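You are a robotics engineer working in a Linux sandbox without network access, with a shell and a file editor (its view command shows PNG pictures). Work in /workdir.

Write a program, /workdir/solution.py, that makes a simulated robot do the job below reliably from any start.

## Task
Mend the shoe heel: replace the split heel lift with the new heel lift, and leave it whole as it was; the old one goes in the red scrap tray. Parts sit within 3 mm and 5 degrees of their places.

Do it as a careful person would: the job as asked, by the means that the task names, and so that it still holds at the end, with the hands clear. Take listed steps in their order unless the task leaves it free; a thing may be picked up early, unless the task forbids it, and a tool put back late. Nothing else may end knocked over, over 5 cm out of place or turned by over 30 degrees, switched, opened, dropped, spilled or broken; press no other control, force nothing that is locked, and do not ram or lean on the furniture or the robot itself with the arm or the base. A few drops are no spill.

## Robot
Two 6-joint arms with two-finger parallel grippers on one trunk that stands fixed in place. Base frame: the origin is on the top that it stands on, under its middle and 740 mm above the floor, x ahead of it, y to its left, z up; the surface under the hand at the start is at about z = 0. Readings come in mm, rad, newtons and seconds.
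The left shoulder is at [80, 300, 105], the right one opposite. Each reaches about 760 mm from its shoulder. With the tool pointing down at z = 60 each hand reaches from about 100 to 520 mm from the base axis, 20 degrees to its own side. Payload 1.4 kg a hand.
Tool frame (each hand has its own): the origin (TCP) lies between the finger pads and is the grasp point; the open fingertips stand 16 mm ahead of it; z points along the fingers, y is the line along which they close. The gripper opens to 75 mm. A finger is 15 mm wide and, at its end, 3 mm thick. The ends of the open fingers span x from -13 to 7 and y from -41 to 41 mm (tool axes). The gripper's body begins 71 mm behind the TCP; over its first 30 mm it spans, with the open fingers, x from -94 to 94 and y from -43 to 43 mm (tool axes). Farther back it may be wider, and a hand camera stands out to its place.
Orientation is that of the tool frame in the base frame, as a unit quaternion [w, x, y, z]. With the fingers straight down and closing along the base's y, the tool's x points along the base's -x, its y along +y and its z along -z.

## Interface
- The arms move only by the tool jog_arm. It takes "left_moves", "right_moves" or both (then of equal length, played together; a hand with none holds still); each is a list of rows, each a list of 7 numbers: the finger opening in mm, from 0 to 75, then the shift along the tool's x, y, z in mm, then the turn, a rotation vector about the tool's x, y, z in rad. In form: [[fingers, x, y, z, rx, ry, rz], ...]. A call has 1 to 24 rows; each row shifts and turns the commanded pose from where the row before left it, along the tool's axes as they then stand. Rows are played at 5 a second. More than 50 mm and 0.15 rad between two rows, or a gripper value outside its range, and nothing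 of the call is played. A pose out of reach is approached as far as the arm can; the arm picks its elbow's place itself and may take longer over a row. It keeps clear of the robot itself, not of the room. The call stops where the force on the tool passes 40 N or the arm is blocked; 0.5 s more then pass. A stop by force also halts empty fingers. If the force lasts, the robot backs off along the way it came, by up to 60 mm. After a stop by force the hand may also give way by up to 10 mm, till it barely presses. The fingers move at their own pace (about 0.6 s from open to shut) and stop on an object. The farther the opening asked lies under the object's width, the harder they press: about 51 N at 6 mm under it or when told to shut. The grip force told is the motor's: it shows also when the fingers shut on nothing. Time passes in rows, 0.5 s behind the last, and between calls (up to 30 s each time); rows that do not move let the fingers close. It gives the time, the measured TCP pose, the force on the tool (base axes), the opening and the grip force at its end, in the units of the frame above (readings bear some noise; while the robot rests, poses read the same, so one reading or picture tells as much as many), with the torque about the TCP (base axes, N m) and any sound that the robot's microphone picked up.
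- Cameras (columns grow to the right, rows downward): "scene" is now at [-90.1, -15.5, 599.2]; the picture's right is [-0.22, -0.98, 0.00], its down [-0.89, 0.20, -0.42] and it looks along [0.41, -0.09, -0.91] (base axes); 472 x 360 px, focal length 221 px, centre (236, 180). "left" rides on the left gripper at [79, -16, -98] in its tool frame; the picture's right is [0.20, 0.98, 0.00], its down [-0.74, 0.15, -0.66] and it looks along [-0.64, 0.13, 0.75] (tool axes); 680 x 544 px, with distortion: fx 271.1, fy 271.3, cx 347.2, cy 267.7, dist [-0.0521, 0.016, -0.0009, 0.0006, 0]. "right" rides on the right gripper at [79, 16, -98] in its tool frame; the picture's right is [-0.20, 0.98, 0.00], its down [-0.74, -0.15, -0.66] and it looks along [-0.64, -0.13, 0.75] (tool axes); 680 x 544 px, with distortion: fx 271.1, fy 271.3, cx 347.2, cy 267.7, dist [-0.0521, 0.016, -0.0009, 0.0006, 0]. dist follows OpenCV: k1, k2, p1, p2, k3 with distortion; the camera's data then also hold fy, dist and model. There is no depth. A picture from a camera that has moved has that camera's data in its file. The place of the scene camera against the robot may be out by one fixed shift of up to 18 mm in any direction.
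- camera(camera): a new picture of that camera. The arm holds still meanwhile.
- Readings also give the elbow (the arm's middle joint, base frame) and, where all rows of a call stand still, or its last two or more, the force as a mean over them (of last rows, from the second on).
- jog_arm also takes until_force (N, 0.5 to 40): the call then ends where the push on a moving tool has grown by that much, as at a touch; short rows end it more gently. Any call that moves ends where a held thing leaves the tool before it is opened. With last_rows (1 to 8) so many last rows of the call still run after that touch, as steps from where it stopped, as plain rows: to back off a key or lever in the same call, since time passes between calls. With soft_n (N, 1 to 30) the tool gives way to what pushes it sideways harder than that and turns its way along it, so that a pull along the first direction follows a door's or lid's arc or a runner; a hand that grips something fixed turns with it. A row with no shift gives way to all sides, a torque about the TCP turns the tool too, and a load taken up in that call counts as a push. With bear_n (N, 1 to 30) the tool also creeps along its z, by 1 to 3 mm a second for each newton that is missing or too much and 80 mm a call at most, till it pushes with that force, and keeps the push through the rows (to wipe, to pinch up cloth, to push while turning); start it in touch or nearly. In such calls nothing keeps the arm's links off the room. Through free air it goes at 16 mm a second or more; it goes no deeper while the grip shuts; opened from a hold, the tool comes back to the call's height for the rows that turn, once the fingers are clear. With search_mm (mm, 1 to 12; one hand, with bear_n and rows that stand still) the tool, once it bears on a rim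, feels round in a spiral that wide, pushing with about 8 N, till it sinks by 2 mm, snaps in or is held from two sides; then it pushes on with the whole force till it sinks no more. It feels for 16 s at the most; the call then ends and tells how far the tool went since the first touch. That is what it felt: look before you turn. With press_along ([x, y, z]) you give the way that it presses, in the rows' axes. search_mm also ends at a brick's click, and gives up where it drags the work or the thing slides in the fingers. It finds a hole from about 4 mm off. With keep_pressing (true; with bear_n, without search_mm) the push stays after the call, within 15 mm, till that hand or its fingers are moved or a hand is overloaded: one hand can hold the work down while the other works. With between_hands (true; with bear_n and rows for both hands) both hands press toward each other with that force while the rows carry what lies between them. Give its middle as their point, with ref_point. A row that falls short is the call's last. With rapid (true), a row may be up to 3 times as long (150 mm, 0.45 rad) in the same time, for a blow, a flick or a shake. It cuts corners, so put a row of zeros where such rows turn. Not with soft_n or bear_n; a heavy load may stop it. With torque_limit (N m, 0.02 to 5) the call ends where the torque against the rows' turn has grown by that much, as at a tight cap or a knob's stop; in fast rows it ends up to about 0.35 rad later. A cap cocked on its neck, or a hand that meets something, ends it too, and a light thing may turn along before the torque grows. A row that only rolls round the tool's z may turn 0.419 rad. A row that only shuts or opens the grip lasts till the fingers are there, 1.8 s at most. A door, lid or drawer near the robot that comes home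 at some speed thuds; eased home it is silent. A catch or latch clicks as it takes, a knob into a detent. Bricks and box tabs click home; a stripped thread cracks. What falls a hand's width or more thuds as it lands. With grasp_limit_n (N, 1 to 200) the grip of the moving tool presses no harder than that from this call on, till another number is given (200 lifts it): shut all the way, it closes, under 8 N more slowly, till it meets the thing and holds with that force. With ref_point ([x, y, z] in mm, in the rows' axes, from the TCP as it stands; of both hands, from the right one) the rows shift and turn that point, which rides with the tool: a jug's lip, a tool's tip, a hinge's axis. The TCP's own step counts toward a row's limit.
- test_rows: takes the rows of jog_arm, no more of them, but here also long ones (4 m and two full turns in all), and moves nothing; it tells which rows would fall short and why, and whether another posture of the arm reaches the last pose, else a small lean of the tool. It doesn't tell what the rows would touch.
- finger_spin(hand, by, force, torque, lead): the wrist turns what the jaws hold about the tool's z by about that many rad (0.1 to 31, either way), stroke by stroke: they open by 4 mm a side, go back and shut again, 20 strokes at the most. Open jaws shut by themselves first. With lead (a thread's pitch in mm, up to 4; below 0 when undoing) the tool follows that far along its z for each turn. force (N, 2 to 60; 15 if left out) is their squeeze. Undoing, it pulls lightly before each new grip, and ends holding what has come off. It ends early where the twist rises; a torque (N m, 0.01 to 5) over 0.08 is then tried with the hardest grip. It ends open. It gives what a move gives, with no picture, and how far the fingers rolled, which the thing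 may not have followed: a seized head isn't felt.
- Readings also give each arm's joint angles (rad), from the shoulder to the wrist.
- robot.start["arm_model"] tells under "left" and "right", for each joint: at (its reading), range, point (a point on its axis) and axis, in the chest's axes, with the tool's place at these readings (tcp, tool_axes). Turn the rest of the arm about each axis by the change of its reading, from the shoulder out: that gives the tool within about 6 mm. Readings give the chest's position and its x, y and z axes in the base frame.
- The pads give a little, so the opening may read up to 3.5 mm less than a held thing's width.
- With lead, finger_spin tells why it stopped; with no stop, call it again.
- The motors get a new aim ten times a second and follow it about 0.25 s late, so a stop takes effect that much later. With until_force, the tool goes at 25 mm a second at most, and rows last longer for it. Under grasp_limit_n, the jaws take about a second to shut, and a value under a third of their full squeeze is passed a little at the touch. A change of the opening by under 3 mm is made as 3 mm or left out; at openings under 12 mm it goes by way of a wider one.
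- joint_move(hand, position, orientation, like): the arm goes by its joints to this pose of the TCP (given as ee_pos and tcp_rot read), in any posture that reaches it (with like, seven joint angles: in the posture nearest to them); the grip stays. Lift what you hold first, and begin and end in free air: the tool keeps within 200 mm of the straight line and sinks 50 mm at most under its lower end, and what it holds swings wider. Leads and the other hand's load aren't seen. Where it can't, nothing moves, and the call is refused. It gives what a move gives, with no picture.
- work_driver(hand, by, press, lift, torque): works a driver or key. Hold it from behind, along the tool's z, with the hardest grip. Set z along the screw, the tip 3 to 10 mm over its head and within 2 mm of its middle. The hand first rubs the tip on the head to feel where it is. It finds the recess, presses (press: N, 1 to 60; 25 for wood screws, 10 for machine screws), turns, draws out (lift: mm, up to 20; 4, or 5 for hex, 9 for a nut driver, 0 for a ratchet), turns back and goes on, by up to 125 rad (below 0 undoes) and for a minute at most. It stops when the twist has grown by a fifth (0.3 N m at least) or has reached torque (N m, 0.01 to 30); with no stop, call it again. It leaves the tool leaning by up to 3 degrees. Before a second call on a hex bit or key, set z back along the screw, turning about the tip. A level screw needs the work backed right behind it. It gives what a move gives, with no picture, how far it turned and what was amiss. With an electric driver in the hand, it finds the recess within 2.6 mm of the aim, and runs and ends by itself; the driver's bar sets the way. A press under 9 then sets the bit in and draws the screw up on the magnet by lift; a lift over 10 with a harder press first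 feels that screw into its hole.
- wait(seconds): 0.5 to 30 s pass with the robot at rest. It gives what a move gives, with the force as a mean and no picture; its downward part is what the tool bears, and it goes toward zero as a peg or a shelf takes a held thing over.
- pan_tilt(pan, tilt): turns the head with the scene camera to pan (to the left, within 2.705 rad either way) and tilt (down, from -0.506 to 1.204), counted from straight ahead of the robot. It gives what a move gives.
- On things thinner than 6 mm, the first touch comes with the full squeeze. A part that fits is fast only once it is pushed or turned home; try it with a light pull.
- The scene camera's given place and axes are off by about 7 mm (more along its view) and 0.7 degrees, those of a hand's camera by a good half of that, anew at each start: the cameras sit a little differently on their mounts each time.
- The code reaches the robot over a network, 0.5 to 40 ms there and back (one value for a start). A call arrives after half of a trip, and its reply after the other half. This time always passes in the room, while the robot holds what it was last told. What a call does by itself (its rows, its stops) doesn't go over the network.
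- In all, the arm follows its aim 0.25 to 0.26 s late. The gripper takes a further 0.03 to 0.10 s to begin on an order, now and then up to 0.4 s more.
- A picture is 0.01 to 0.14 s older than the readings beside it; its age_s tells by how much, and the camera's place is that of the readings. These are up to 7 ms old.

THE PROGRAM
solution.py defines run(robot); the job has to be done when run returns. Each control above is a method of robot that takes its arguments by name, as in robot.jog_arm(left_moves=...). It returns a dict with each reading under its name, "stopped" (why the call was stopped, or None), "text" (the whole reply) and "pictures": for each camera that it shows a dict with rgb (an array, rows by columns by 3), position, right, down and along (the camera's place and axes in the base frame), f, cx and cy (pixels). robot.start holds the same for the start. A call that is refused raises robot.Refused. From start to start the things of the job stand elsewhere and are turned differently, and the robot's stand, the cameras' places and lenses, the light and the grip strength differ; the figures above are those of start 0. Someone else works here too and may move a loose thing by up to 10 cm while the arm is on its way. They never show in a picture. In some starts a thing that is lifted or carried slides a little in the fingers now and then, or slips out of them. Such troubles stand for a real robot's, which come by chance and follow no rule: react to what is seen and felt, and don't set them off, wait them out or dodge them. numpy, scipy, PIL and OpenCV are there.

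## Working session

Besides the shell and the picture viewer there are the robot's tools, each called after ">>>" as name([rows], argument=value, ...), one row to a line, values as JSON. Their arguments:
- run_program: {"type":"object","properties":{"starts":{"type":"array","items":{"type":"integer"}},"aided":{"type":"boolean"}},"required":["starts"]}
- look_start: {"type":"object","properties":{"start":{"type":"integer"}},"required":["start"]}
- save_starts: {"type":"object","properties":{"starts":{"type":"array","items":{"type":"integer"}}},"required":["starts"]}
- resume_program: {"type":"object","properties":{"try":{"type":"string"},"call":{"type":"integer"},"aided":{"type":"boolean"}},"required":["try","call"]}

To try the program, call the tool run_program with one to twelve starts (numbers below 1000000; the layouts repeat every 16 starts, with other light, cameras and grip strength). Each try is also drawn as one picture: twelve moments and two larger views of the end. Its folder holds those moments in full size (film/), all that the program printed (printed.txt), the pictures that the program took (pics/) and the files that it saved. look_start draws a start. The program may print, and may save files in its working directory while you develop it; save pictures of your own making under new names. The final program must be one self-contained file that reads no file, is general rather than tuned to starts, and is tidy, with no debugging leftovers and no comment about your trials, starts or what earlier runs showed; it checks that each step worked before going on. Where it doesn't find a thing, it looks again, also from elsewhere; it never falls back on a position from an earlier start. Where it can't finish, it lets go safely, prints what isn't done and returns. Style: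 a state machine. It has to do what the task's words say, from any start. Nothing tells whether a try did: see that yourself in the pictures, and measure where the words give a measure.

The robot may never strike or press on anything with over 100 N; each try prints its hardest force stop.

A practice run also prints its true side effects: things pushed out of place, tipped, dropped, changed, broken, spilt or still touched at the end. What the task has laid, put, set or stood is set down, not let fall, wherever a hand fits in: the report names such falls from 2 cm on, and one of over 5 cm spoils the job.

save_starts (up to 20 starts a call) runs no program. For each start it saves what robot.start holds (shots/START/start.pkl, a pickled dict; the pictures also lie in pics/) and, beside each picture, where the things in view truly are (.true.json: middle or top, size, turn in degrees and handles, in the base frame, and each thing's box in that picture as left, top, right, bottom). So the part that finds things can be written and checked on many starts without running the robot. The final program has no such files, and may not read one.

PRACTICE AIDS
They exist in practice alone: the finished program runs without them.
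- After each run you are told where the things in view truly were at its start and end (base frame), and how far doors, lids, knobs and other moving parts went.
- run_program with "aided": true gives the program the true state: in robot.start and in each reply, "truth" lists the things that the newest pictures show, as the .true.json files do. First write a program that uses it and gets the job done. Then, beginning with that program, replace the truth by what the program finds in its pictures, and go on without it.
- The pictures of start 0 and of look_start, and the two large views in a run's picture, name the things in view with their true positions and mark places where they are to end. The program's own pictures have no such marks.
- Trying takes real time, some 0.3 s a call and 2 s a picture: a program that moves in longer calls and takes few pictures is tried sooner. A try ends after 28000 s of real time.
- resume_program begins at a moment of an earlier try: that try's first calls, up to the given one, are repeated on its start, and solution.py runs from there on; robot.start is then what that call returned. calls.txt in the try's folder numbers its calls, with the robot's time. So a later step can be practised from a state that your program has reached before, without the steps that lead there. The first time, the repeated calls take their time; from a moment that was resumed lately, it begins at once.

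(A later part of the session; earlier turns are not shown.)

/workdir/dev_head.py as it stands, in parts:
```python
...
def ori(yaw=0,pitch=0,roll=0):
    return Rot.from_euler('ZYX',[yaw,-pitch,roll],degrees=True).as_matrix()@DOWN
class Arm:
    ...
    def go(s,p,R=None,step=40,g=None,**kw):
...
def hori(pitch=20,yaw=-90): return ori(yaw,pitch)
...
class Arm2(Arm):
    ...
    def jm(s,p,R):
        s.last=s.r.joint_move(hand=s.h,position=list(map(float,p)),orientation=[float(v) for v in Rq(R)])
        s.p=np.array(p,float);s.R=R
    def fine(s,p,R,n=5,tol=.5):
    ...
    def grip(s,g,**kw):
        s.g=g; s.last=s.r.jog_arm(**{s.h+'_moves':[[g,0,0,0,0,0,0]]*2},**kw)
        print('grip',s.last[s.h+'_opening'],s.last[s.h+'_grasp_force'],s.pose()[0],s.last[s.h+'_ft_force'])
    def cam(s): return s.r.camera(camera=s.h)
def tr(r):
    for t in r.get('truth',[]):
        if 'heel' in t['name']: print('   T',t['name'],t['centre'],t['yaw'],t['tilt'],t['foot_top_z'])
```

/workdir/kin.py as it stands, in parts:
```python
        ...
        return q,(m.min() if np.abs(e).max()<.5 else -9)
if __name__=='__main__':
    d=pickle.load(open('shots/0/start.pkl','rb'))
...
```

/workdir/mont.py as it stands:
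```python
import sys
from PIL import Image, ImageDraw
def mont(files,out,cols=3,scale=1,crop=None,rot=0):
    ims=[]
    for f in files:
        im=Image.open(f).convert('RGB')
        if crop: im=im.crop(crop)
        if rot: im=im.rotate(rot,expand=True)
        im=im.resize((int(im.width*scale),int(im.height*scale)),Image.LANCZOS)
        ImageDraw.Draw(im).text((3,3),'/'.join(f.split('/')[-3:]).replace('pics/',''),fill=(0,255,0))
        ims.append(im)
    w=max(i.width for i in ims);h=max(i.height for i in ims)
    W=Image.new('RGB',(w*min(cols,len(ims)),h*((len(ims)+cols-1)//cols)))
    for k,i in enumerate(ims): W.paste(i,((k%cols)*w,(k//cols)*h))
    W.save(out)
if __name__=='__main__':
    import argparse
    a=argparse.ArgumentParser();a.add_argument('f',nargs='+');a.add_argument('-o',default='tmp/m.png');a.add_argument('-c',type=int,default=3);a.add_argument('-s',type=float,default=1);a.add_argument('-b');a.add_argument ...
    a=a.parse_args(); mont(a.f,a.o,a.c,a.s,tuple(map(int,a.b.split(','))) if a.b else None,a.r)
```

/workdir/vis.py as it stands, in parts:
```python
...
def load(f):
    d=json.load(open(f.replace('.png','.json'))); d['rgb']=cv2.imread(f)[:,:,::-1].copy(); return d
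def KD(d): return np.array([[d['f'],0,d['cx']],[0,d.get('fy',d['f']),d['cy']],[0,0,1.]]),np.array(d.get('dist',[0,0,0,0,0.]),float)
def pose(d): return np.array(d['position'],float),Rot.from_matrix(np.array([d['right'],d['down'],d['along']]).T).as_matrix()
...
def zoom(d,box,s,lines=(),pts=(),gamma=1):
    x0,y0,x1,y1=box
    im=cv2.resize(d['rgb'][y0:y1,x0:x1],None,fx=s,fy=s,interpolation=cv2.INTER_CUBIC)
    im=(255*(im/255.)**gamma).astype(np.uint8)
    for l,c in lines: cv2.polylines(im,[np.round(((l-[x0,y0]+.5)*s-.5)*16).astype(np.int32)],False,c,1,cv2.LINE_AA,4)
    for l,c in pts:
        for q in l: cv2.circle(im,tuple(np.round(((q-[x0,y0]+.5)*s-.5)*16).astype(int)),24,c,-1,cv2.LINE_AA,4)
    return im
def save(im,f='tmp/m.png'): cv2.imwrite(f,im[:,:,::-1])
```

View /workdir/tmp/m.png

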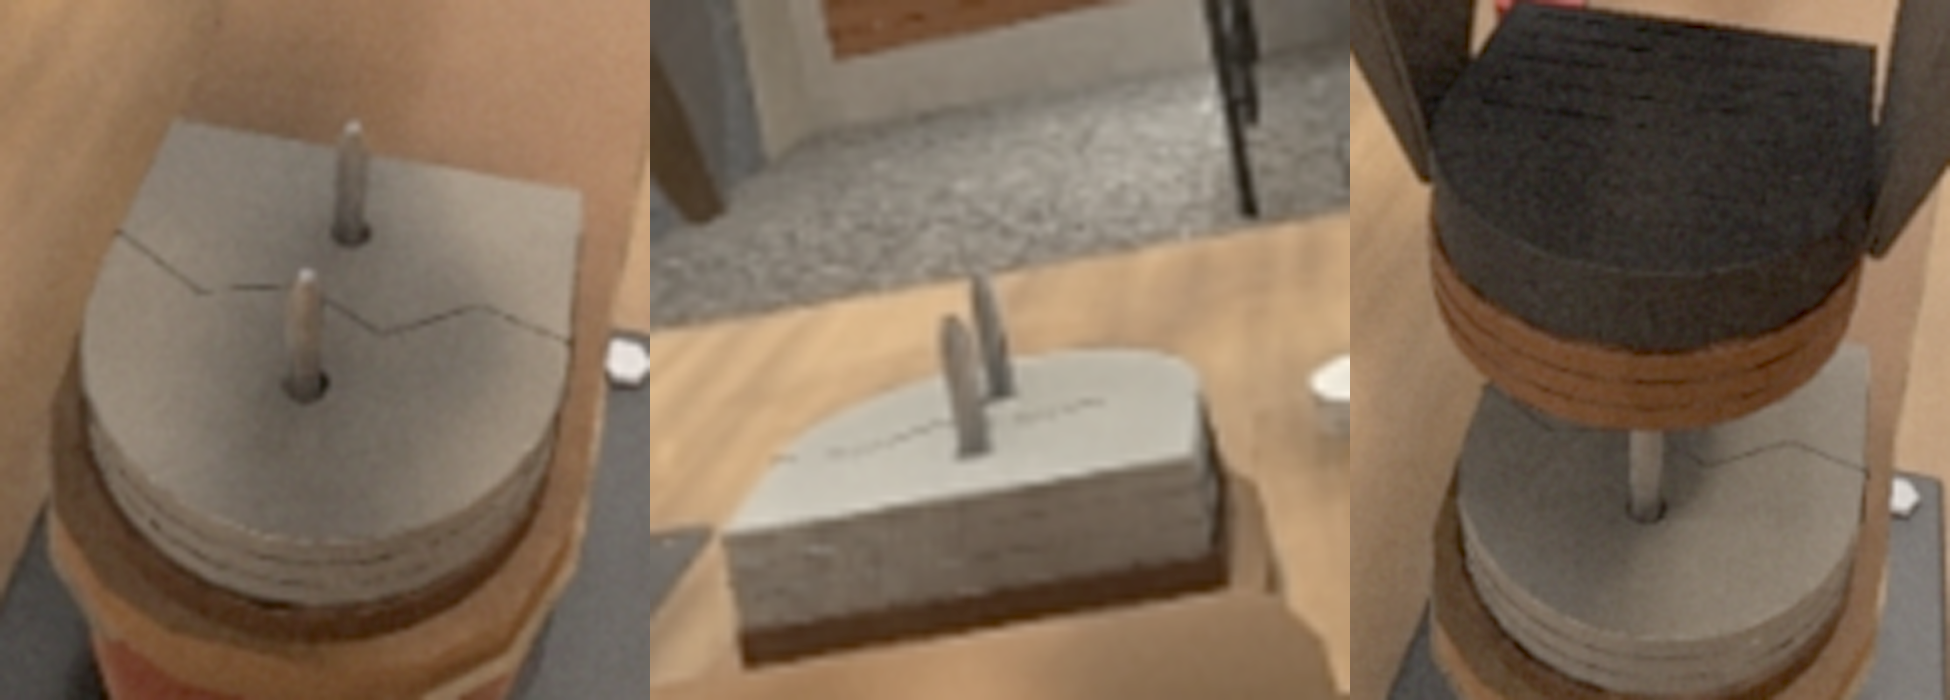

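```bash
cd /workdir; tail -3 runs/007_start0/calls.txt; cat dev_head.py > solution.py; cat >> solution.py <<'EOF'
def run(robot):
    st=pickle.load(open('/workdir/shots/0/start.pkl','rb')) if 'arm_model' not in robot.start else robot.start
    print(list(robot.start))
    robot.start=dict(robot.wait(seconds=.5),arm_model=st['arm_model'])
    L=Arm2(robot,'left'); R=Arm2(robot,'right')
    R.jm([330,-200,220],ori(60,40))
    for p,o in [([250,60,165],ori(-90,5)),([250,70,165],ori(0,5)),([250,70,165],ori(-45,15))]:
        L.jm(p,o); L.cam()
    L.jm([248,73,150],hori(20))
    L.fine([248,73,125],hori(20),n=3)
    L.grip(0); L.cam()
    for k in range(5):
        r=L.go(L.p+[0,0,10])
    tr(L.cam())
    L.jm([250,160,190],hori(20))
    L.jm([170,280,100],hori(20,-60))
    L.go([170,280,30],step=25)
    r=L.go([170,280,0],step=5,until_force=5)
    L.grip(75)
    L.jm([170,280,100],L.R)
    L.cam()
    L.jm([230,160,190],hori(20))
    for p,o in [([248,71,175],hori(20)),([248,71,155],hori(20)),([248,50,165],hori(5)),([248,90,165],hori(40)),([250,70,165],ori(-45,15)),([250,70,165],ori(0,5)),([250,70,165],ori(0,25)),([250,70,165],ori(-130,10)),([250,70,165],ori(40,0))]:
        L.jm(p,o); L.cam()
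    L.jm([330,250,200],hori(20,-40))
    for p,o in [([250,40,190],ori(90,35)),([250,70,165],ori(90,35)),([250,70,165],ori(50,30)),([250,0,165],ori(20,10))]:
        R.jm(p,o); R.cam()
    robot.camera(camera='scene')
EOF
```

```text
43 27.6 s joint_move
44 27.6 s camera
45 27.6 s camera
```

>>> resume_program(try="007_start0", call=45, aided=true)

```text
start 0: the program ran to its end; ended at 64 s after 56 calls; force stops 0; side effects: none; picture: runs/008_start0/film.png
truly, at the start (base frame, mm): new heel lift middle [407.0, 247.0, 6.0], turned 49.0 degrees; sound heel lift middle [250.0, 71.0, 120.0], turned -90.0 degrees; rubber heel tip middle [250.0, 70.0, 132.0], turned -90.0 degrees; split heel lift middle [250.0, 71.0, 108.0], turned -90.0 degrees; red scrap tray top [320.0, -300.0, 4.0], turned -90.0 degrees; red scrap tray middle [320.0, -300.0, 15.0], turned -90.0 degrees; narrow heel lift middle [312.0, 350.0, 22.0], turned 0.0 degrees; lift board middle [310.0, 300.0, 8.0], turned -90.0 degrees; leaflet middle [608.0, 265.0, 133.0], turned -88.0 degrees; mended loafer middle [578.0, -387.0, 44.0], turned -82.0 degrees; mended loafer middle [682.0, -373.0, 44.0], turned -82.0 degrees
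truly, at the end (base frame, mm): new heel lift middle [407.0, 247.0, 6.0], turned 49.0 degrees; sound heel lift middle [202.0, 202.0, 6.0], turned -89.0 degrees; rubber heel tip middle [202.0, 202.0, 18.0], turned -90.0 degrees; split heel lift middle [175.0, 297.0, 6.0], turned -59.0 degrees; red scrap tray top [320.0, -300.0, 4.0], turned -90.0 degrees; lift board middle [310.0, 300.0, 8.0], turned -90.0 degrees; narrow heel lift middle [312.0, 350.0, 22.0], turned 0.0 degrees; leaflet middle [608.0, 265.0, 133.0], turned -88.0 degrees; red scrap tray middle [320.0, -300.0, 15.0], turned -90.0 degrees
['stopped', 'text', 'time', 'left_ee_pos', 'left_tcp_rot', 'left_ft_force', 'left_ft_torque', 'left_opening', 'left_grasp_force', 'left_joint angles', 'left_elbow', 'right_ee_pos', 'right_tcp_rot', 'right_ft_force', 'right_ft_torque', 'right_opening', 'right_grasp_force', 'right_joint angles', 'right_elbow', 'chest position', 'chest axes', 'head pan, tilt', 'taken', 'truth', 'pictures', 'arm_model']
  fine [-3.4  5.1 -3.6] [2.02 1.14 0.38] e0 [  -7.65  -30.42  123.12 -129.42  -33.9   -69.54] lag [-10.42 -26.9   16.64 -37.79 -18.5  -16.78]
  fine [ 1.2 -0.6 -0.3] [ 0.05 -0.09 -0.07] e0 [ -2.42 -12.9    2.64 -27.79 -10.5   -6.78] lag [ -8.98 -27.55  19.1  -28.28 -16.59 -12.41]
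  fine [ 0.1 -0.4  0.1] [-0.12 -0.14 -0.31] e0 [ 0.71 -4.51  3.25  1.17 -1.25  2.33] lag [ -0.66 -25.14  17.22   1.97   0.9    4.72]
grip 57.3 50.9 [249.2  72.9 125.1] [3.4, -2.4, 0.8]
left go [244.71  76.7  136.98] err [  4.59  -3.5  -11.58] [ 0.24 -0.29 -0.14] F [2.7, 0.1, -2.3] open 57.3 50.8 None t 38.5 []
left go [244.71  76.7  146.98] err [  4.79  -3.3  -11.48] [ 0.24 -0.29 -0.14] F [0.2, -0.1, -2.4] open 57.3 51.0 None t 39.2 []
left go [244.71  76.7  156.98] err [  4.59  -3.2  -11.88] [ 0.14 -0.39 -0.21] F [0.6, -0.3, -2.2] open 57.3 51.1 None t 40.0 []
left go [244.71  76.7  166.98] err [  2.89  -1.5  -10.28] [ 0.4  -0.16 -0.33] F [0.0, 0.1, -0.4] open 58.2 1.0 None t 40.7 []
left go [244.71  76.7  176.98] err [ 2.39 -0.8  -7.88] [ 0.24 -0.32 -0.3 ] F [-0.7, 1.1, -2.7] open 57.3 51.0 None t 41.4 []
   T new heel lift [407.0, 247.0, 6.0] 49.0 0 [0.0, 12.0]
   T sound heel lift [202.0, 202.0, 6.0] -89.0 0 [0.0, 12.0]
   T rubber heel tip [202.0, 202.0, 18.0] -90.0 0 [12.0, 23.0]
   T split heel lift [247.0, 74.0, 152.0] -90.0 2 [145.0, 160.0]
   T narrow heel lift [312.0, 350.0, 22.0] 0.0 0 [16.0, 28.0]
left go [170. 280.  30.] err [-4.7  2.5 60.1] [0.85 1.61 0.31] F [2.0, -1.0, 1.2] open 57.3 51.4 None t 44.2 []
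left go [170. 280.   0.] err [-3.3  2.2 90.4] [0.71 1.14 0.31] F [-0.2, 0.2, 1.1] open 57.3 51.5 None t 44.9 []
grip 74.9 0.1 [169.3 281.8  90.6] [0.7, -0.1, 2.3]
```

```bash
cd /workdir; ls runs/008_start0/pics/*.png | tr '\n' ' '; python3 mont.py $(ls runs/008_start0/pics/*_left.png | tail -n 9) $(ls runs/008_start0/pics/*_right.png | tail -n 4 | head -3) -r 180 -c 4 -b 170,20,530,340 -s 1.35 -o tmp/m0.png
```

```text
runs/008_start0/pics/051_right.png runs/008_start0/pics/055_left.png runs/008_start0/pics/057_left.png runs/008_start0/pics/060_left.png runs/008_start0/pics/066_left.png runs/008_start0/pics/073_left.png runs/008_start0/pics/081_left.png runs/008_start0/pics/084_left.png runs/008_start0/pics/087_left.png runs/008_start0/pics/089_left.png runs/008_start0/pics/091_left.png runs/008_start0/pics/093_left.png runs/008_start0/pics/095_left.png runs/008_start0/pics/098_left.png runs/008_start0/pics/100_left.png runs/008_start0/pics/102_left.png runs/008_start0/pics/106_right.png runs/008_start0/pics/108_right.png runs/008_start0/pics/110_right.png runs/008_start0/pics/112_right.png runs/008_start0/pics/113_scene.png 
```

View /workdir/tmp/m0.png

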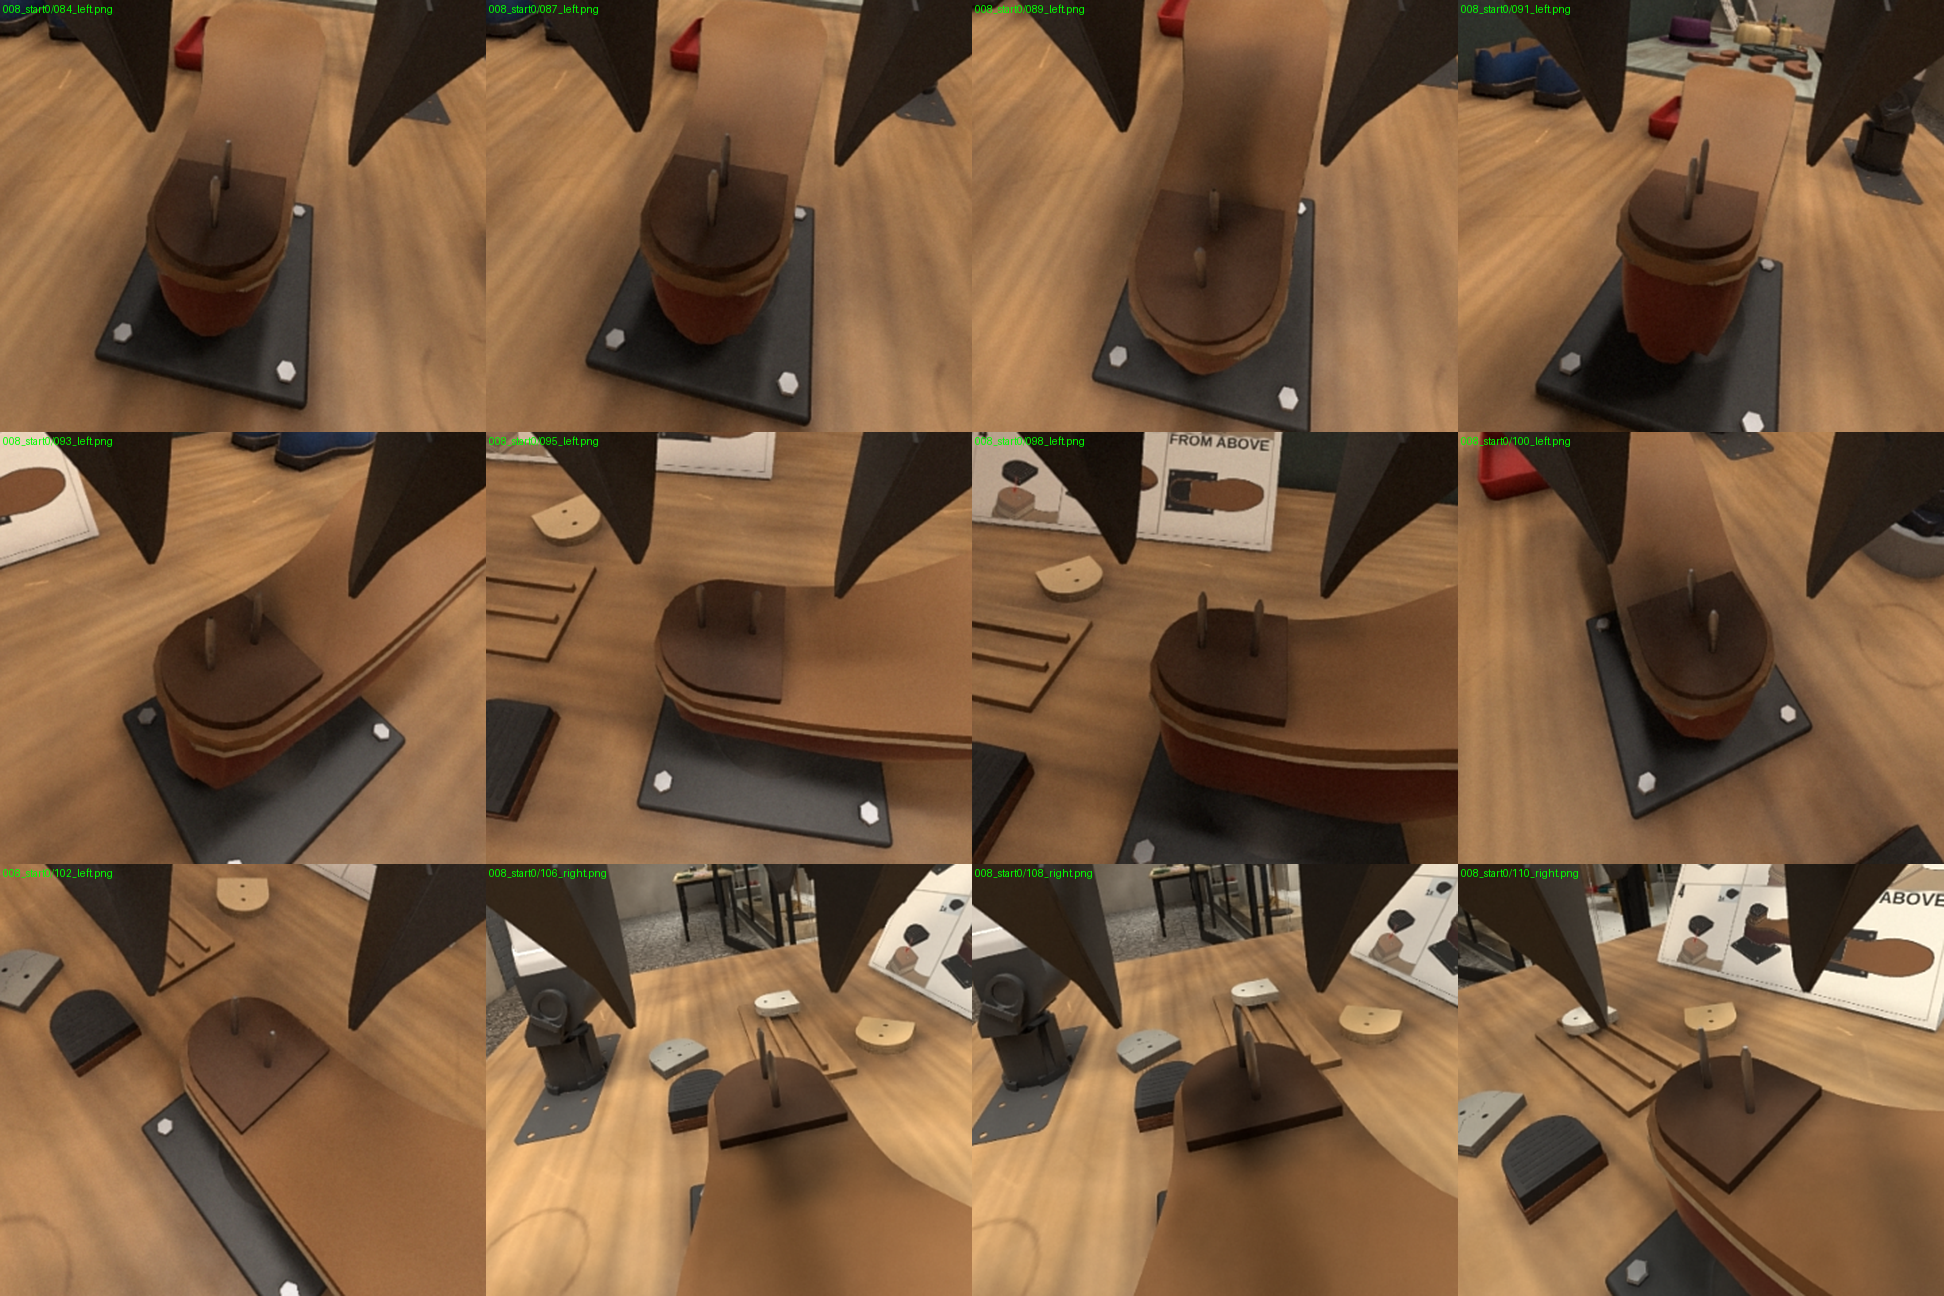

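```bash
cd /workdir; cat >> vis.py <<'EOF'
def ray(d,uv,pr=None):
    p,R=pose(d) if pr is None else pr; K,D=KD(d)
    n=cv2.undistortPoints(np.array(uv,float).reshape(-1,1,2),K,D).reshape(-1,2)
    return p,np.c_[n,np.ones(len(n))]@R.T
def onz(d,uv,z,pr=None):
    p,v=ray(d,uv,pr); return p+v*((z-p[2])/v[:,2])[:,None]
EOF
python3 -c "
from vis import *
def un(x,y,k): # montage px -> image px
    c,r=k%4,k//4
    x=(x-486*c)/1.35;y=(y-432*r)/1.35
    return [530-x-.5,340-y-.5]
F=['084_left','087_left','089_left','091_left','093_left','095_left','098_left','100_left','102_left','106_right','108_right','110_right']
def tri(obs):
    A=np.zeros((3,3));b=np.zeros(3)
    for k,x,y in obs:
        p,v=ray(load(f'runs/008_start0/pics/{F[k]}.png'),un(x,y,k));v=v[0]/np.linalg.norm(v);M=np.eye(3)-np.outer(v,v);A+=M;b+=M@p
    return np.linalg.solve(A,b)
print('bolt back +x',tri([(0,122,332),(1,615,338),(2,1118,356),(3,1570,363),(4,147,715),(7,1647,783)]))
print('bolt back -x',tri([(0,286,371),(1,788,383),(2,1288,398),(5,663,781),(7,1788,714),(8,165,1127)]))
print('bolt front -x',tri([(0,299,211),(3,1767,265),(4,381,732),(5,869,813),(8,289,1290)]))
print('corner back +x',tri([(0,95,355),(1,586,364),(2,1093,379),(4,123,716),(7,1634,818)]))
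print('corner back -x',tri([(0,305,408),(1,810,425),(5,638,806),(7,1812,728),(8,142,1128)]))
print('corner front -x',tri([(0,313,206),(3,1782,261),(4,405,741),(5,891,846)]))
print('seat front -x',tri([(0,286,180),(2,1285,212),(4,320,675),(5,781,697),(6,1286,719),(8,242,1130),(9,722,1137),(11,1731,1183)]))
print('seat front +x',tri([(0,179,159),(2,1166,190),(5,784,587),(6,1287,617),(8,328,1049),(9,846,1110),(11,1821,1087)]))
print('pin rear top',tri([(0,215,176),(2,1200,248),(4,210,618),(5,700,586),(6,1202,592),(9,760,1028),(11,1701,1029)]))
print('pin front top',tri([(0,229,141),(2,1214,188),(5,757,591),(6,1259,599),(8,272,1032),(11,1745,1046)]))
print('pin rear foot',tri([(0,215,228),(2,1201,287),(4,211,669),(5,701,629),(6,1202,648),(11,1707,1087)]))
print('pin front foot',tri([(0,227,189),(2,1214,230),(5,754,634),(6,1254,656),(8,268,1066),(11,1750,1112)]))
"
```

```text
bolt back +x [288.4   93.42  25.36]
bolt back -x [199.59  92.65  21.5 ]
bolt front -x [199.48 -15.66  26.24]
corner back +x [299.2  103.8   16.59]
corner back -x [188.   103.94  14.08]
corner front -x [187.62 -24.51  25.43]
seat front -x [219.2   43.55 109.35]
seat front +x [274.44  42.57 109.83]
pin rear top [247.98  80.39 137.69]
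pin front top [246.77  56.86 138.12]
pin rear foot [245.47  80.1  108.59]
pin front foot [245.89  56.18 108.73]
```

```bash
cd /workdir; cat > ba.py <<'EOF'
"""offline measuring of the stand's geometry"""
import numpy as np, cv2, json, sys, glob, pickle
from vis import *
from scipy.optimize import least_squares
def project(d,Pc):
    k1,k2,p1,p2,k3=d['dist']; x=Pc[:,0]/Pc[:,2];y=Pc[:,1]/Pc[:,2];r=x*x+y*y;g=1+r*(k1+r*(k2+r*k3))
    return np.c_[d['f']*(x*g+2*p1*x*y+p2*(r+2*x*x))+d['cx'],d['fy']*(y*g+p1*(r+2*y*y)+2*p2*x*y)+d['cy']]
def dpts(L,W,front,n=(8,5,22)):
    r=W/2;cx=front-L+r
    t=(np.arange(n[0])+.5)/n[0]; s=(np.arange(n[1])+.5)/n[1]; a=np.pi/2+np.pi*(np.arange(n[2])+.5)/n[2]
    P=np.vstack([np.c_[np.full(n[0],front),(2*t-1)*r*.95],np.c_[cx+s*(front-cx),np.full(n[1],r)],np.c_[cx+r*np.cos(a),r*np.sin(a)],np.c_[cx+s*(front-cx),np.full(n[1],-r)]])
    N=np.vstack([np.tile([1,0],(n[0],1)),np.tile([0,1],(n[1],1)),np.c_[np.cos(a),np.sin(a)],np.tile([0,-1],(n[1],1))])
    return P,N
def rect(a,b,c,n=14):
    t=np.linspace(.08,.92,n);o=np.ones(n)
    return np.vstack([np.c_[a+t*(b-a),c*o],np.c_[a+t*(b-a),-c*o],np.c_[a*o,(2*t-1)*c],np.c_[b*o,(2*t-1)*c]]),np.repeat([[0,1],[0,-1],[-1,0],[1,0]],n,0)
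def circ(x,y,r,n=8):
    a=np.arange(n)*2*np.pi/n; N=np.c_[np.cos(a),np.sin(a)]; return N*r+[x,y],N
def prism(PN,z0,z1,eye,top_all=False,bottom=True):
    P,N=PN; front=((eye[:2]-P)*N).sum(1)>0
    T=np.c_[-N[:,1],N[:,0],np.zeros(len(N))]
    top=np.ones(len(P),bool) if top_all else ~front
    return np.vstack([np.c_[P,np.full(len(P),z1)],np.c_[P,np.full(len(P),z0)]]),np.vstack([T,T]),np.r_[top,front&bottom]
def hull(PN,z0,z1):
    P,N=PN; return np.vstack([np.c_[N,np.zeros(len(N)),(P*N).sum(1)],[0,0,1,z1],[0,0,-1,-z0]])
def hidden(eye,P,H,m=.3):
    a=H[:,:3]@eye-H[:,3]+m; b=(P-eye)@H[:,:3].T
    with np.errstate(all='ignore'): t=-a/b
    return np.where(b<0,t,0).max(1).clip(0)<np.where(b>0,t,1).min(1).clip(None,1)
names='pa pb pc ph bx0 bx1 by bz br sL sW sF sz pin pr hole'.split()
g0=np.array([-37,97,57,10,-25,86,46,13,5.3,60,60,26,96,12,2,2.6])
def model(g,eye,stack):
    pa,pb,pc,ph,bx0,bx1,by,bz,br,sL,sW,sF,sz,pin,pr,hole=g
    E=[('plate',prism(rect(pa,pb,pc),0,ph,eye))]
    for x in (bx0,bx1):
        for y in (-by,by): E.append(('bolt',prism(circ(x,y,br),ph,bz,eye,True,False)))
    E.append(('seat',prism(dpts(sL,sW,sF),sz,102,eye,True)))
    H=[hull(dpts(300,80,258),25,95.5),hull(dpts(sL,sW,sF),sz,102)]
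    if stack>0:
        E.append(('split',prism(dpts(58,58,26),102,114,eye,True))); H.append(hull(dpts(58,58,26),102,114))
    if stack>1:
        E.append(('sound',prism(dpts(57,56,26),114,126,eye,True))); H.append(hull(dpts(57,56,26),114,126))
        E.append(('tip',prism(dpts(56,54,26),126,137,eye,True))); H.append(hull(dpts(56,54,26),126,137))
    else:
        z=np.linspace(104+12*stack,126,6)
        for x in (-pin,pin):
            v=eye[:2]-[x,0]; v=np.array([-v[1],v[0]])/np.linalg.norm(v)
            for sg in (-1,1): E.append(('pin',(np.c_[np.tile([x,0]+sg*pr*v,(6,1)),z],np.tile([0,0,sg],(6,1)),np.ones(6,bool))))
    P=np.vstack([e[1][0] for e in E]);T=np.vstack([e[1][1] for e in E]);V=np.concatenate([e[1][2] for e in E]);tag=np.concatenate([[e[0]]*len(e[1][0]) for e in E])
    return P,T,V,tag,H
def cam(d,x):
    p,R=pose(d); S=np.array([[0,1,0],[-1,0,0],[0,0,1.]]); p=S.T@(p-d['o']);R=S.T@R
    Q=Rot.from_rotvec(x[3:]/100).as_matrix(); c=np.array([0,0,115.])
    return Q@(p-c)+c+x[:3],Q@R
def measure(d,x,g,R):
    e,Rc=cam(d,x); P,T,V,tag,H=model(g,e,d['stack'])
    for h in H: V=V&~hidden(e,P,h)
    uv=project(d,(P-e)@Rc); t=project(d,(P+T*.1-e)@Rc)-uv; t/=np.linalg.norm(t,axis=1)[:,None]; n=np.c_[t[:,1],-t[:,0]]
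    V&=(uv>8).all(1)&(uv<[672,536]).all(1)
    V&=d['mask'][uv[:,1].astype(int).clip(0,543),uv[:,0].astype(int).clip(0,679)]==0
    s=np.arange(-R-1,R+1.01,.5)
    pr=0
    for k in (-1,0,1):
        q=(uv[:,None]+s[None,:,None]*n[:,None]+k*t[:,None]).astype(np.float32); pr=pr+cv2.remap(d['f32'],q[...,0],q[...,1],cv2.INTER_CUBIC)/3
    gr=np.linalg.norm(pr[:,2:]-pr[:,:-2],axis=2); s=s[1:-1]
    pk=(gr[:,1:-1]>gr[:,2:])&(gr[:,1:-1]>=gr[:,:-2])
    i=(gr[:,1:-1]*pk*np.exp(-.5*(s[1:-1]/(R*.6))**2)).argmax(1)+1; k=np.arange(len(i))
    a,b,c=gr[k,i-1],gr[k,i],gr[k,i+1]; off=s[i]+.25*(a-c)/np.minimum(a-2*b+c,-1e-6)
    V&=(b>3)&pk[k,i-1]
    return dict(V=V,q=uv+off[:,None]*n,n=n,w=np.minimum(b/10,1),tag=tag,uv=uv,eye=e)
def resid(d,x,g,m):
    e,Rc=cam(d,x); P=model(g,m['eye'],d['stack'])[0]
    return (((project(d,(P-e)@Rc)-m['q'])*m['n']).sum(1)*m['w'])[m['V']]
def prep(f,stack,o=(250,68,0)):
    d=load(f); d['o']=np.array(o,float); d['stack']=stack; d['name']=f
    d['f32']=cv2.GaussianBlur(d['rgb'].astype(np.float32),(0,0),.6)
    m=np.zeros((544,680),np.uint8)
    polys=[[(268,210),(120,340),(150,544),(300,544),(240,400)],[(415,238),(395,420),(400,544),(545,544),(540,405)],[(120,378),(540,378),(540,544),(120,544)]]
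    for p in polys:
        p=np.array(p)
        if 'right' in f: p[:,0]=690-p[:,0]
        cv2.fillPoly(m,[p],1)
    d['mask']=cv2.dilate(m,np.ones((7,7)))
    return d
if __name__=='__main__':
    D=[prep(f'runs/008_start0/pics/{n}.png',0) for n in ['084_left','087_left','089_left','091_left','093_left','095_left','098_left','100_left','102_left','106_right','108_right','110_right','112_right']]
    D+=[prep(f'runs/008_start0/pics/{n}.png',1) for n in ['055_left','057_left','060_left']]+[prep('runs/007_start0/pics/049_left.png',1)]
    D+=[prep(f'runs/007_start0/pics/{n}_left.png',3) for n in ['011','019']]+[prep('runs/004_start0/pics/'+sorted(f.split('/')[-1] for f in glob.glob('runs/004_start0/pics/*left.png'))[-1],3)]
    X=np.zeros((len(D),6)); g=g0.copy()
    for i,d in enumerate(D):
        best=None
        gm=np.linalg.norm(np.dstack([cv2.Sobel(d['f32'],-1,1,0),cv2.Sobel(d['f32'],-1,0,1)]),axis=2); gm=cv2.GaussianBlur(np.minimum(gm,80),(0,0),1.5)
        m=measure(d,X[i],g,2); uv=m['uv'][(m['tag']!='bolt')&(m['uv']>20).all(1)&(m['uv']<[660,500]).all(1)&m['V']].round().astype(int)
        sc=np.array([[gm[uv[:,1]+a,uv[:,0]+b].mean() for b in range(-16,17)] for a in range(-16,17)]); a,b=np.unravel_index(sc.argmax(),sc.shape)
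        m['q']=m['uv']+[b-16,a-16]
        X[i]=least_squares(lambda x:np.r_[resid(d,x,g,m),x/3],X[i]).x
        for R in (6,5,4,3):
            m=measure(d,X[i],g,R); X[i]=least_squares(lambda x:np.r_[resid(d,x,g,m),x/5],X[i],loss='cauchy',f_scale=R/3).x
    from scipy.sparse import lil_matrix
    for R in (5,4,3,2.5,2,2):
        M=[measure(d,x,g,R) for d,x in zip(D,X)]
        def f(v):
            return np.concatenate([resid(d,v[16+6*i:22+6*i],v[:16],M[i]) for i,d in enumerate(D)]+[(v[:16]-g0)/5,v[16:]/10])
        n=[m['V'].sum() for m in M]; S=lil_matrix((sum(n)+16+X.size,16+X.size)); S[:,:16]=1; k=0
        for i in range(len(D)): S[k:k+n[i],16+6*i:22+6*i]=1; k+=n[i]
        for j in range(X.size): S[k+16+j,16+j]=1
        r=least_squares(f,np.r_[g,X.ravel()],loss='cauchy',f_scale=R/5,jac_sparsity=S,max_nfev=15); g=r.x[:16]; X=r.x[16:].reshape(-1,6)
        print(R,np.median(np.abs(r.fun)),dict(zip(names,g.round(2).tolist())))
    ims=[]
    for d,x,m in zip(D,X,M):
        print(d['name'][-22:],x[:3],np.degrees(x[3:]/100),np.median(np.abs(resid(d,x,g,m))).round(2))
    pickle.dump((g,X,[d['name'] for d in D]),open('tmp/ba.pkl','wb'))
    for i in (1,4,5,10,14,18):
        d=D[i];m=measure(d,X[i],g,2);ims.append(zoom(d,(240,30,460,290),3,pts=[(m['uv'][m['V']],(0,255,0)),(m['uv'][~m['V']][:0],(255,0,0))],gamma=.7)[::-1,::-1])
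    save(np.vstack([np.hstack(ims[:3]),np.hstack(ims[3:])]))
EOF
time python3 ba.py
```

```text
5 0.5294897723795282 {'pa': -37.18, 'pb': 97.29, 'pc': 57.7, 'ph': 11.11, 'bx0': -25.88, 'bx1': 86.75, 'by': 45.87, 'bz': 13.93, 'br': 4.5, 'sL': 59.8, 'sW': 59.9, 'sF': 26.4, 'sz': 96.55, 'pin': 12.02, 'pr': 1.74, 'hole': 2.6}
4 0.43911930168531277 {'pa': -37.29, 'pb': 97.53, 'pc': 57.85, 'ph': 11.66, 'bx0': -26.1, 'bx1': 86.92, 'by': 45.97, 'bz': 14.3, 'br': 4.55, 'sL': 59.48, 'sW': 59.87, 'sF': 26.56, 'sz': 96.58, 'pin': 12.02, 'pr': 1.71, 'hole': 2.6}
3 0.36797189274694075 {'pa': -37.33, 'pb': 97.67, 'pc': 58.07, 'ph': 11.94, 'bx0': -26.2, 'bx1': 86.95, 'by': 46.03, 'bz': 14.37, 'br': 4.56, 'sL': 59.36, 'sW': 59.72, 'sF': 26.71, 'sz': 96.44, 'pin': 11.99, 'pr': 1.78, 'hole': 2.6}
2.5 0.3417880910295857 {'pa': -37.35, 'pb': 97.7, 'pc': 58.07, 'ph': 11.96, 'bx0': -26.25, 'bx1': 86.94, 'by': 46.05, 'bz': 14.41, 'br': 4.57, 'sL': 59.33, 'sW': 59.73, 'sF': 26.77, 'sz': 96.4, 'pin': 11.96, 'pr': 1.78, 'hole': 2.6}
2 0.3091268957589052 {'pa': -37.42, 'pb': 97.69, 'pc': 58.12, 'ph': 11.95, 'bx0': -26.29, 'bx1': 86.92, 'by': 46.08, 'bz': 14.39, 'br': 4.57, 'sL': 59.34, 'sW': 59.74, 'sF': 26.8, 'sz': 96.44, 'pin': 11.95, 'pr': 1.79, 'hole': 2.6}
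2 0.3009335934783748 {'pa': -37.49, 'pb': 97.67, 'pc': 58.17, 'ph': 11.87, 'bx0': -26.36, 'bx1': 86.91, 'by': 46.12, 'bz': 14.4, 'br': 4.57, 'sL': 59.33, 'sW': 59.71, 'sF': 26.8, 'sz': 96.43, 'pin': 11.96, 'pr': 1.79, 'hole': 2.6}
art0/pics/084_left.png [-3.93  3.07 -3.64] [1.1  0.84 0.58] 0.34
art0/pics/087_left.png [-4.93  2.95 -0.59] [1.35 0.55 1.13] 0.2
art0/pics/089_left.png [-2.92  3.2   1.52] [ 1.93 -0.56  1.08] 0.21
art0/pics/091_left.png [-6.45  1.57 -2.89] [0.69 1.31 1.42] 0.29
art0/pics/093_left.png [ 0.02  3.9  -1.66] [0.21 0.9  0.22] 0.3
art0/pics/095_left.png [-0.17 -0.84  3.23] [ 0.84  0.6  -0.24] 0.23
art0/pics/098_left.png [-2.21  2.79 -0.98] [-1.16  0.02  1.04] 0.51
art0/pics/100_left.png [-1.37  4.55 -1.64] [1.91 0.53 1.41] 0.29
art0/pics/102_left.png [-0.16 -0.46  2.06] [ 2.25 -0.3  -0.3 ] 0.31
rt0/pics/106_right.png [ 7.36 -4.67 -5.81] [-0.29  0.   -0.08] 0.27
rt0/pics/108_right.png [ -1.18  -0.25 -10.43] [-1.11 -1.81  0.15] 0.26
rt0/pics/110_right.png [ 7.37 -4.47 -3.65] [-1.12 -1.02  1.37] 0.26
rt0/pics/112_right.png [ 3.82 -1.92 -1.67] [ 0.78 -1.   -0.25] 0.17
art0/pics/055_left.png [-1.66  3.65  0.95] [ 1.66 -0.74  1.1 ] 0.41
art0/pics/057_left.png [-0.86 -1.05  2.78] [ 0.69  0.93 -0.46] 0.24
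art0/pics/060_left.png [-5.28  0.41  2.07] [ 0.4  -0.33  1.6 ] 0.48
art0/pics/049_left.png [-5.9   2.48 -0.16] [1.49 0.16 1.07] 0.37
art0/pics/011_left.png [-5.33  2.63 -0.31] [1.46 0.36 0.97] 0.42
art0/pics/019_left.png [-4.09  2.03 -0.13] [1.38 0.58 0.87] 0.38
art0/pics/004_left.png [-6.54  3.36 -0.69] [1.33 0.63 1.1 ] 0.41
real	0m38.267s
user	0m38.210s
sys	0m0.224s
```

View /workdir/tmp/m.png

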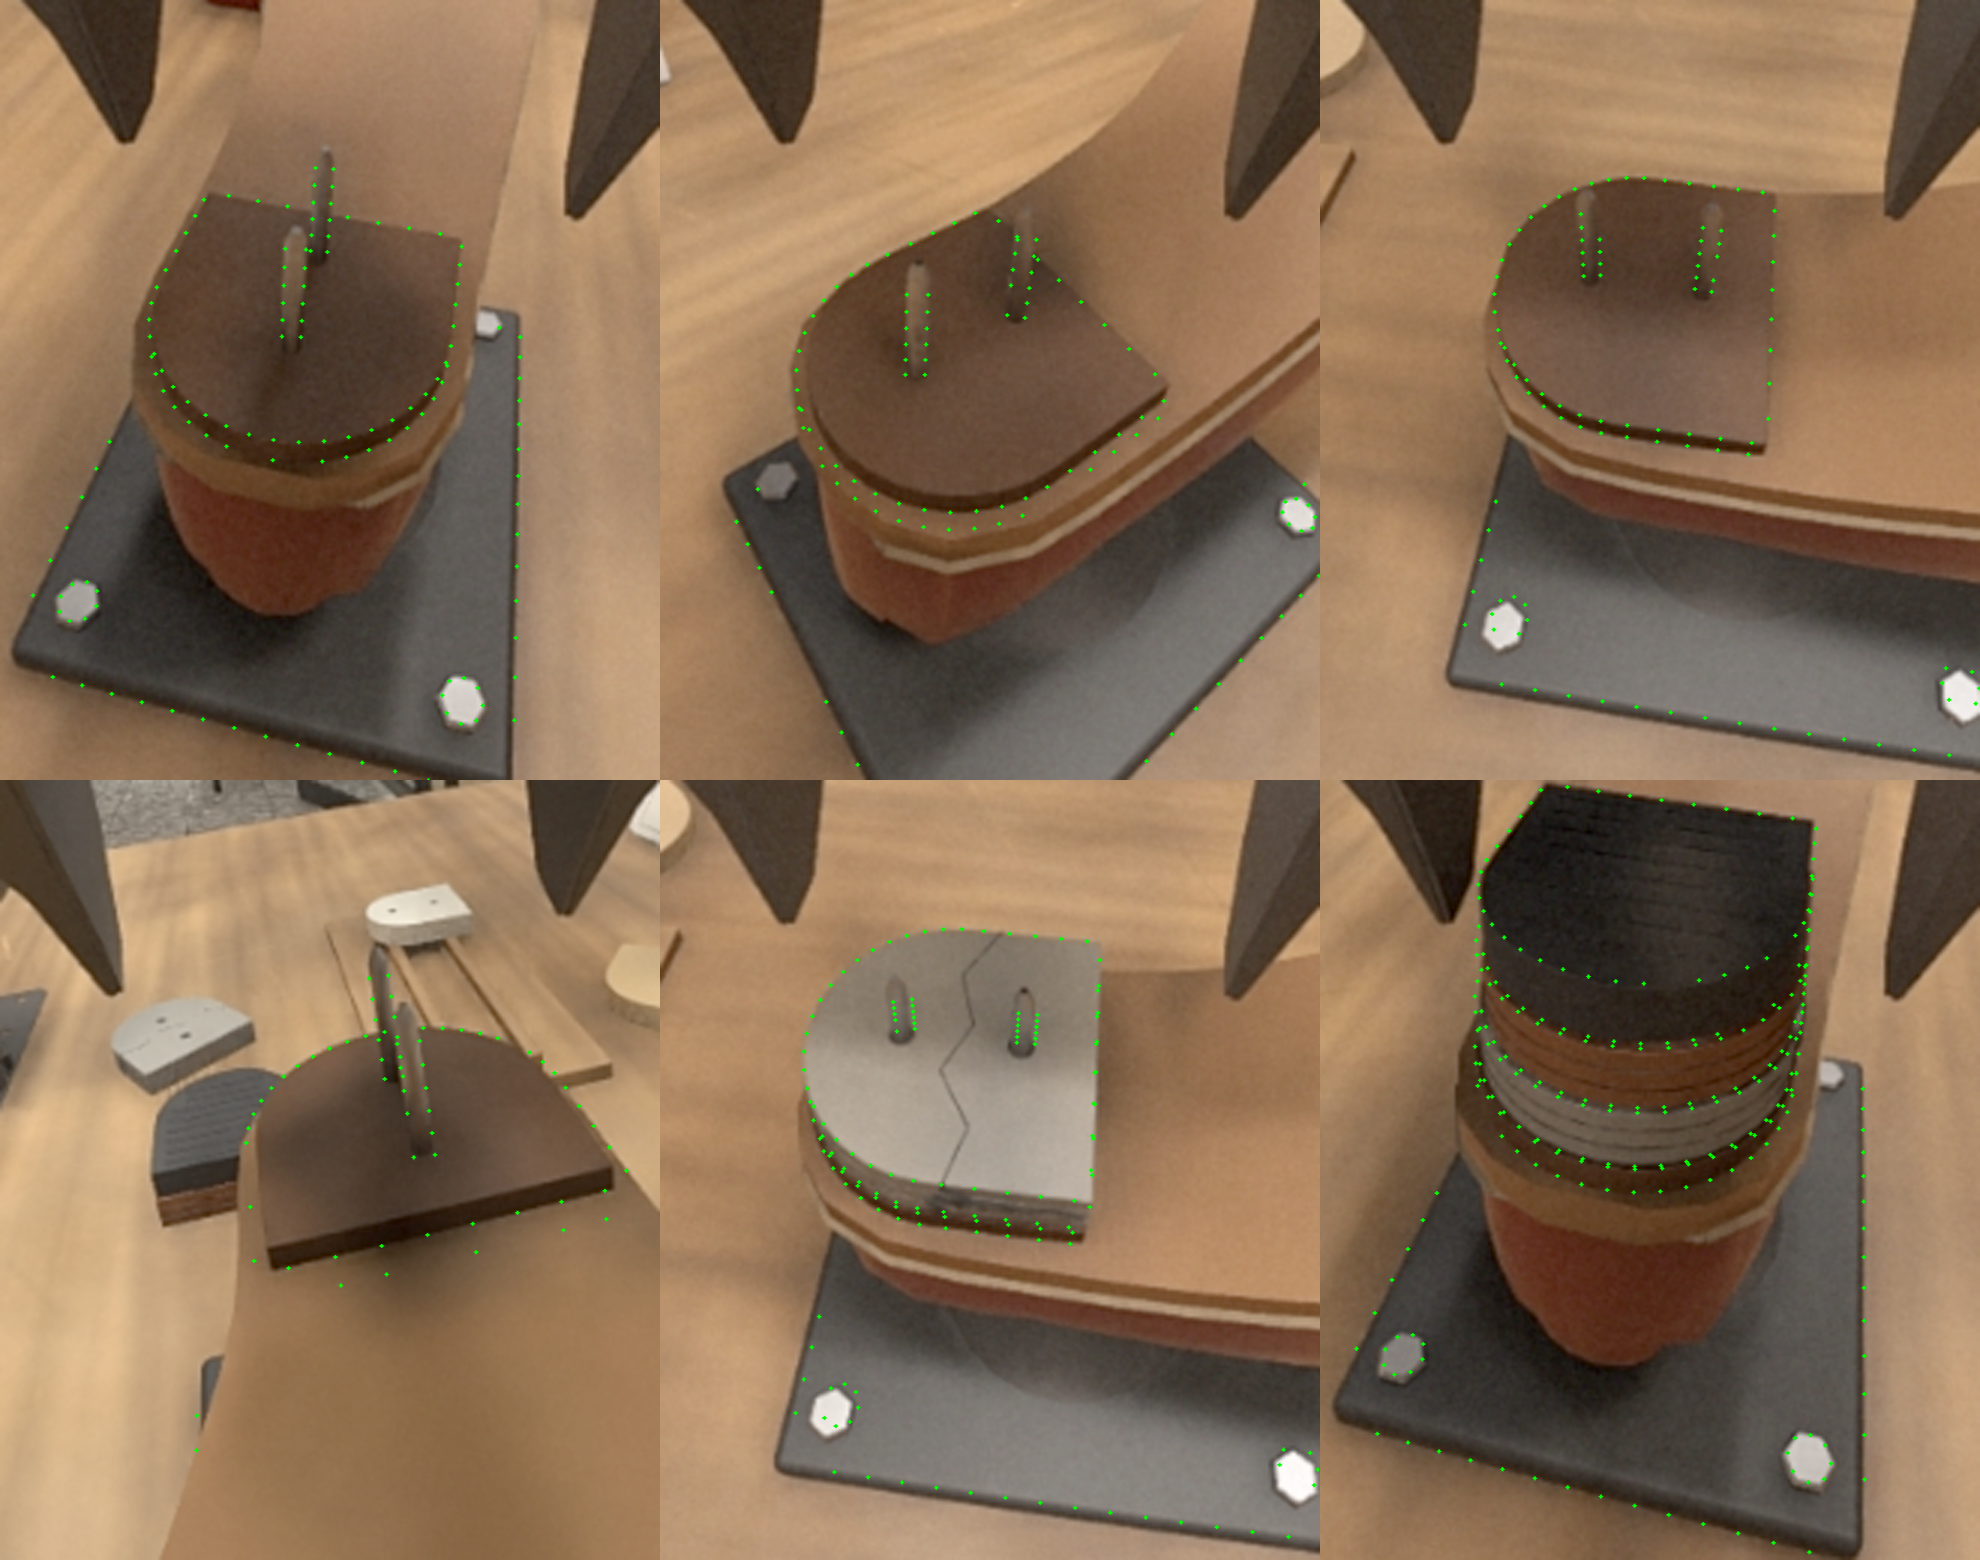

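```bash
cd /workdir; cat dev_head.py > solution.py; cat >> solution.py <<'EOF'
def run(robot):
    L=Arm2(robot,'left'); R=Arm2(robot,'right')
    L.jm([300,300,200],ori(-20,20)); L.jm([150,520,100],ori(90,-10))
    R.jm([300,-300,200],ori(20,20)); R.jm([150,-520,100],ori(-90,-10))
    for g in (75,50,25,0):
        for A in (L,R):
            A.grip(g); A.cam()
    L.jm([330,300,170],ori(0,20)); R.jm([330,-300,170],ori(0,20))
    L.grip(75);R.grip(75)
    L.jm([400,130,215],ori(0,30)); R.jm([380,-10,200],ori(90,50))
    R.cam()
    L.grip(20); R.cam()
EOF
```

```text
(no output)
```

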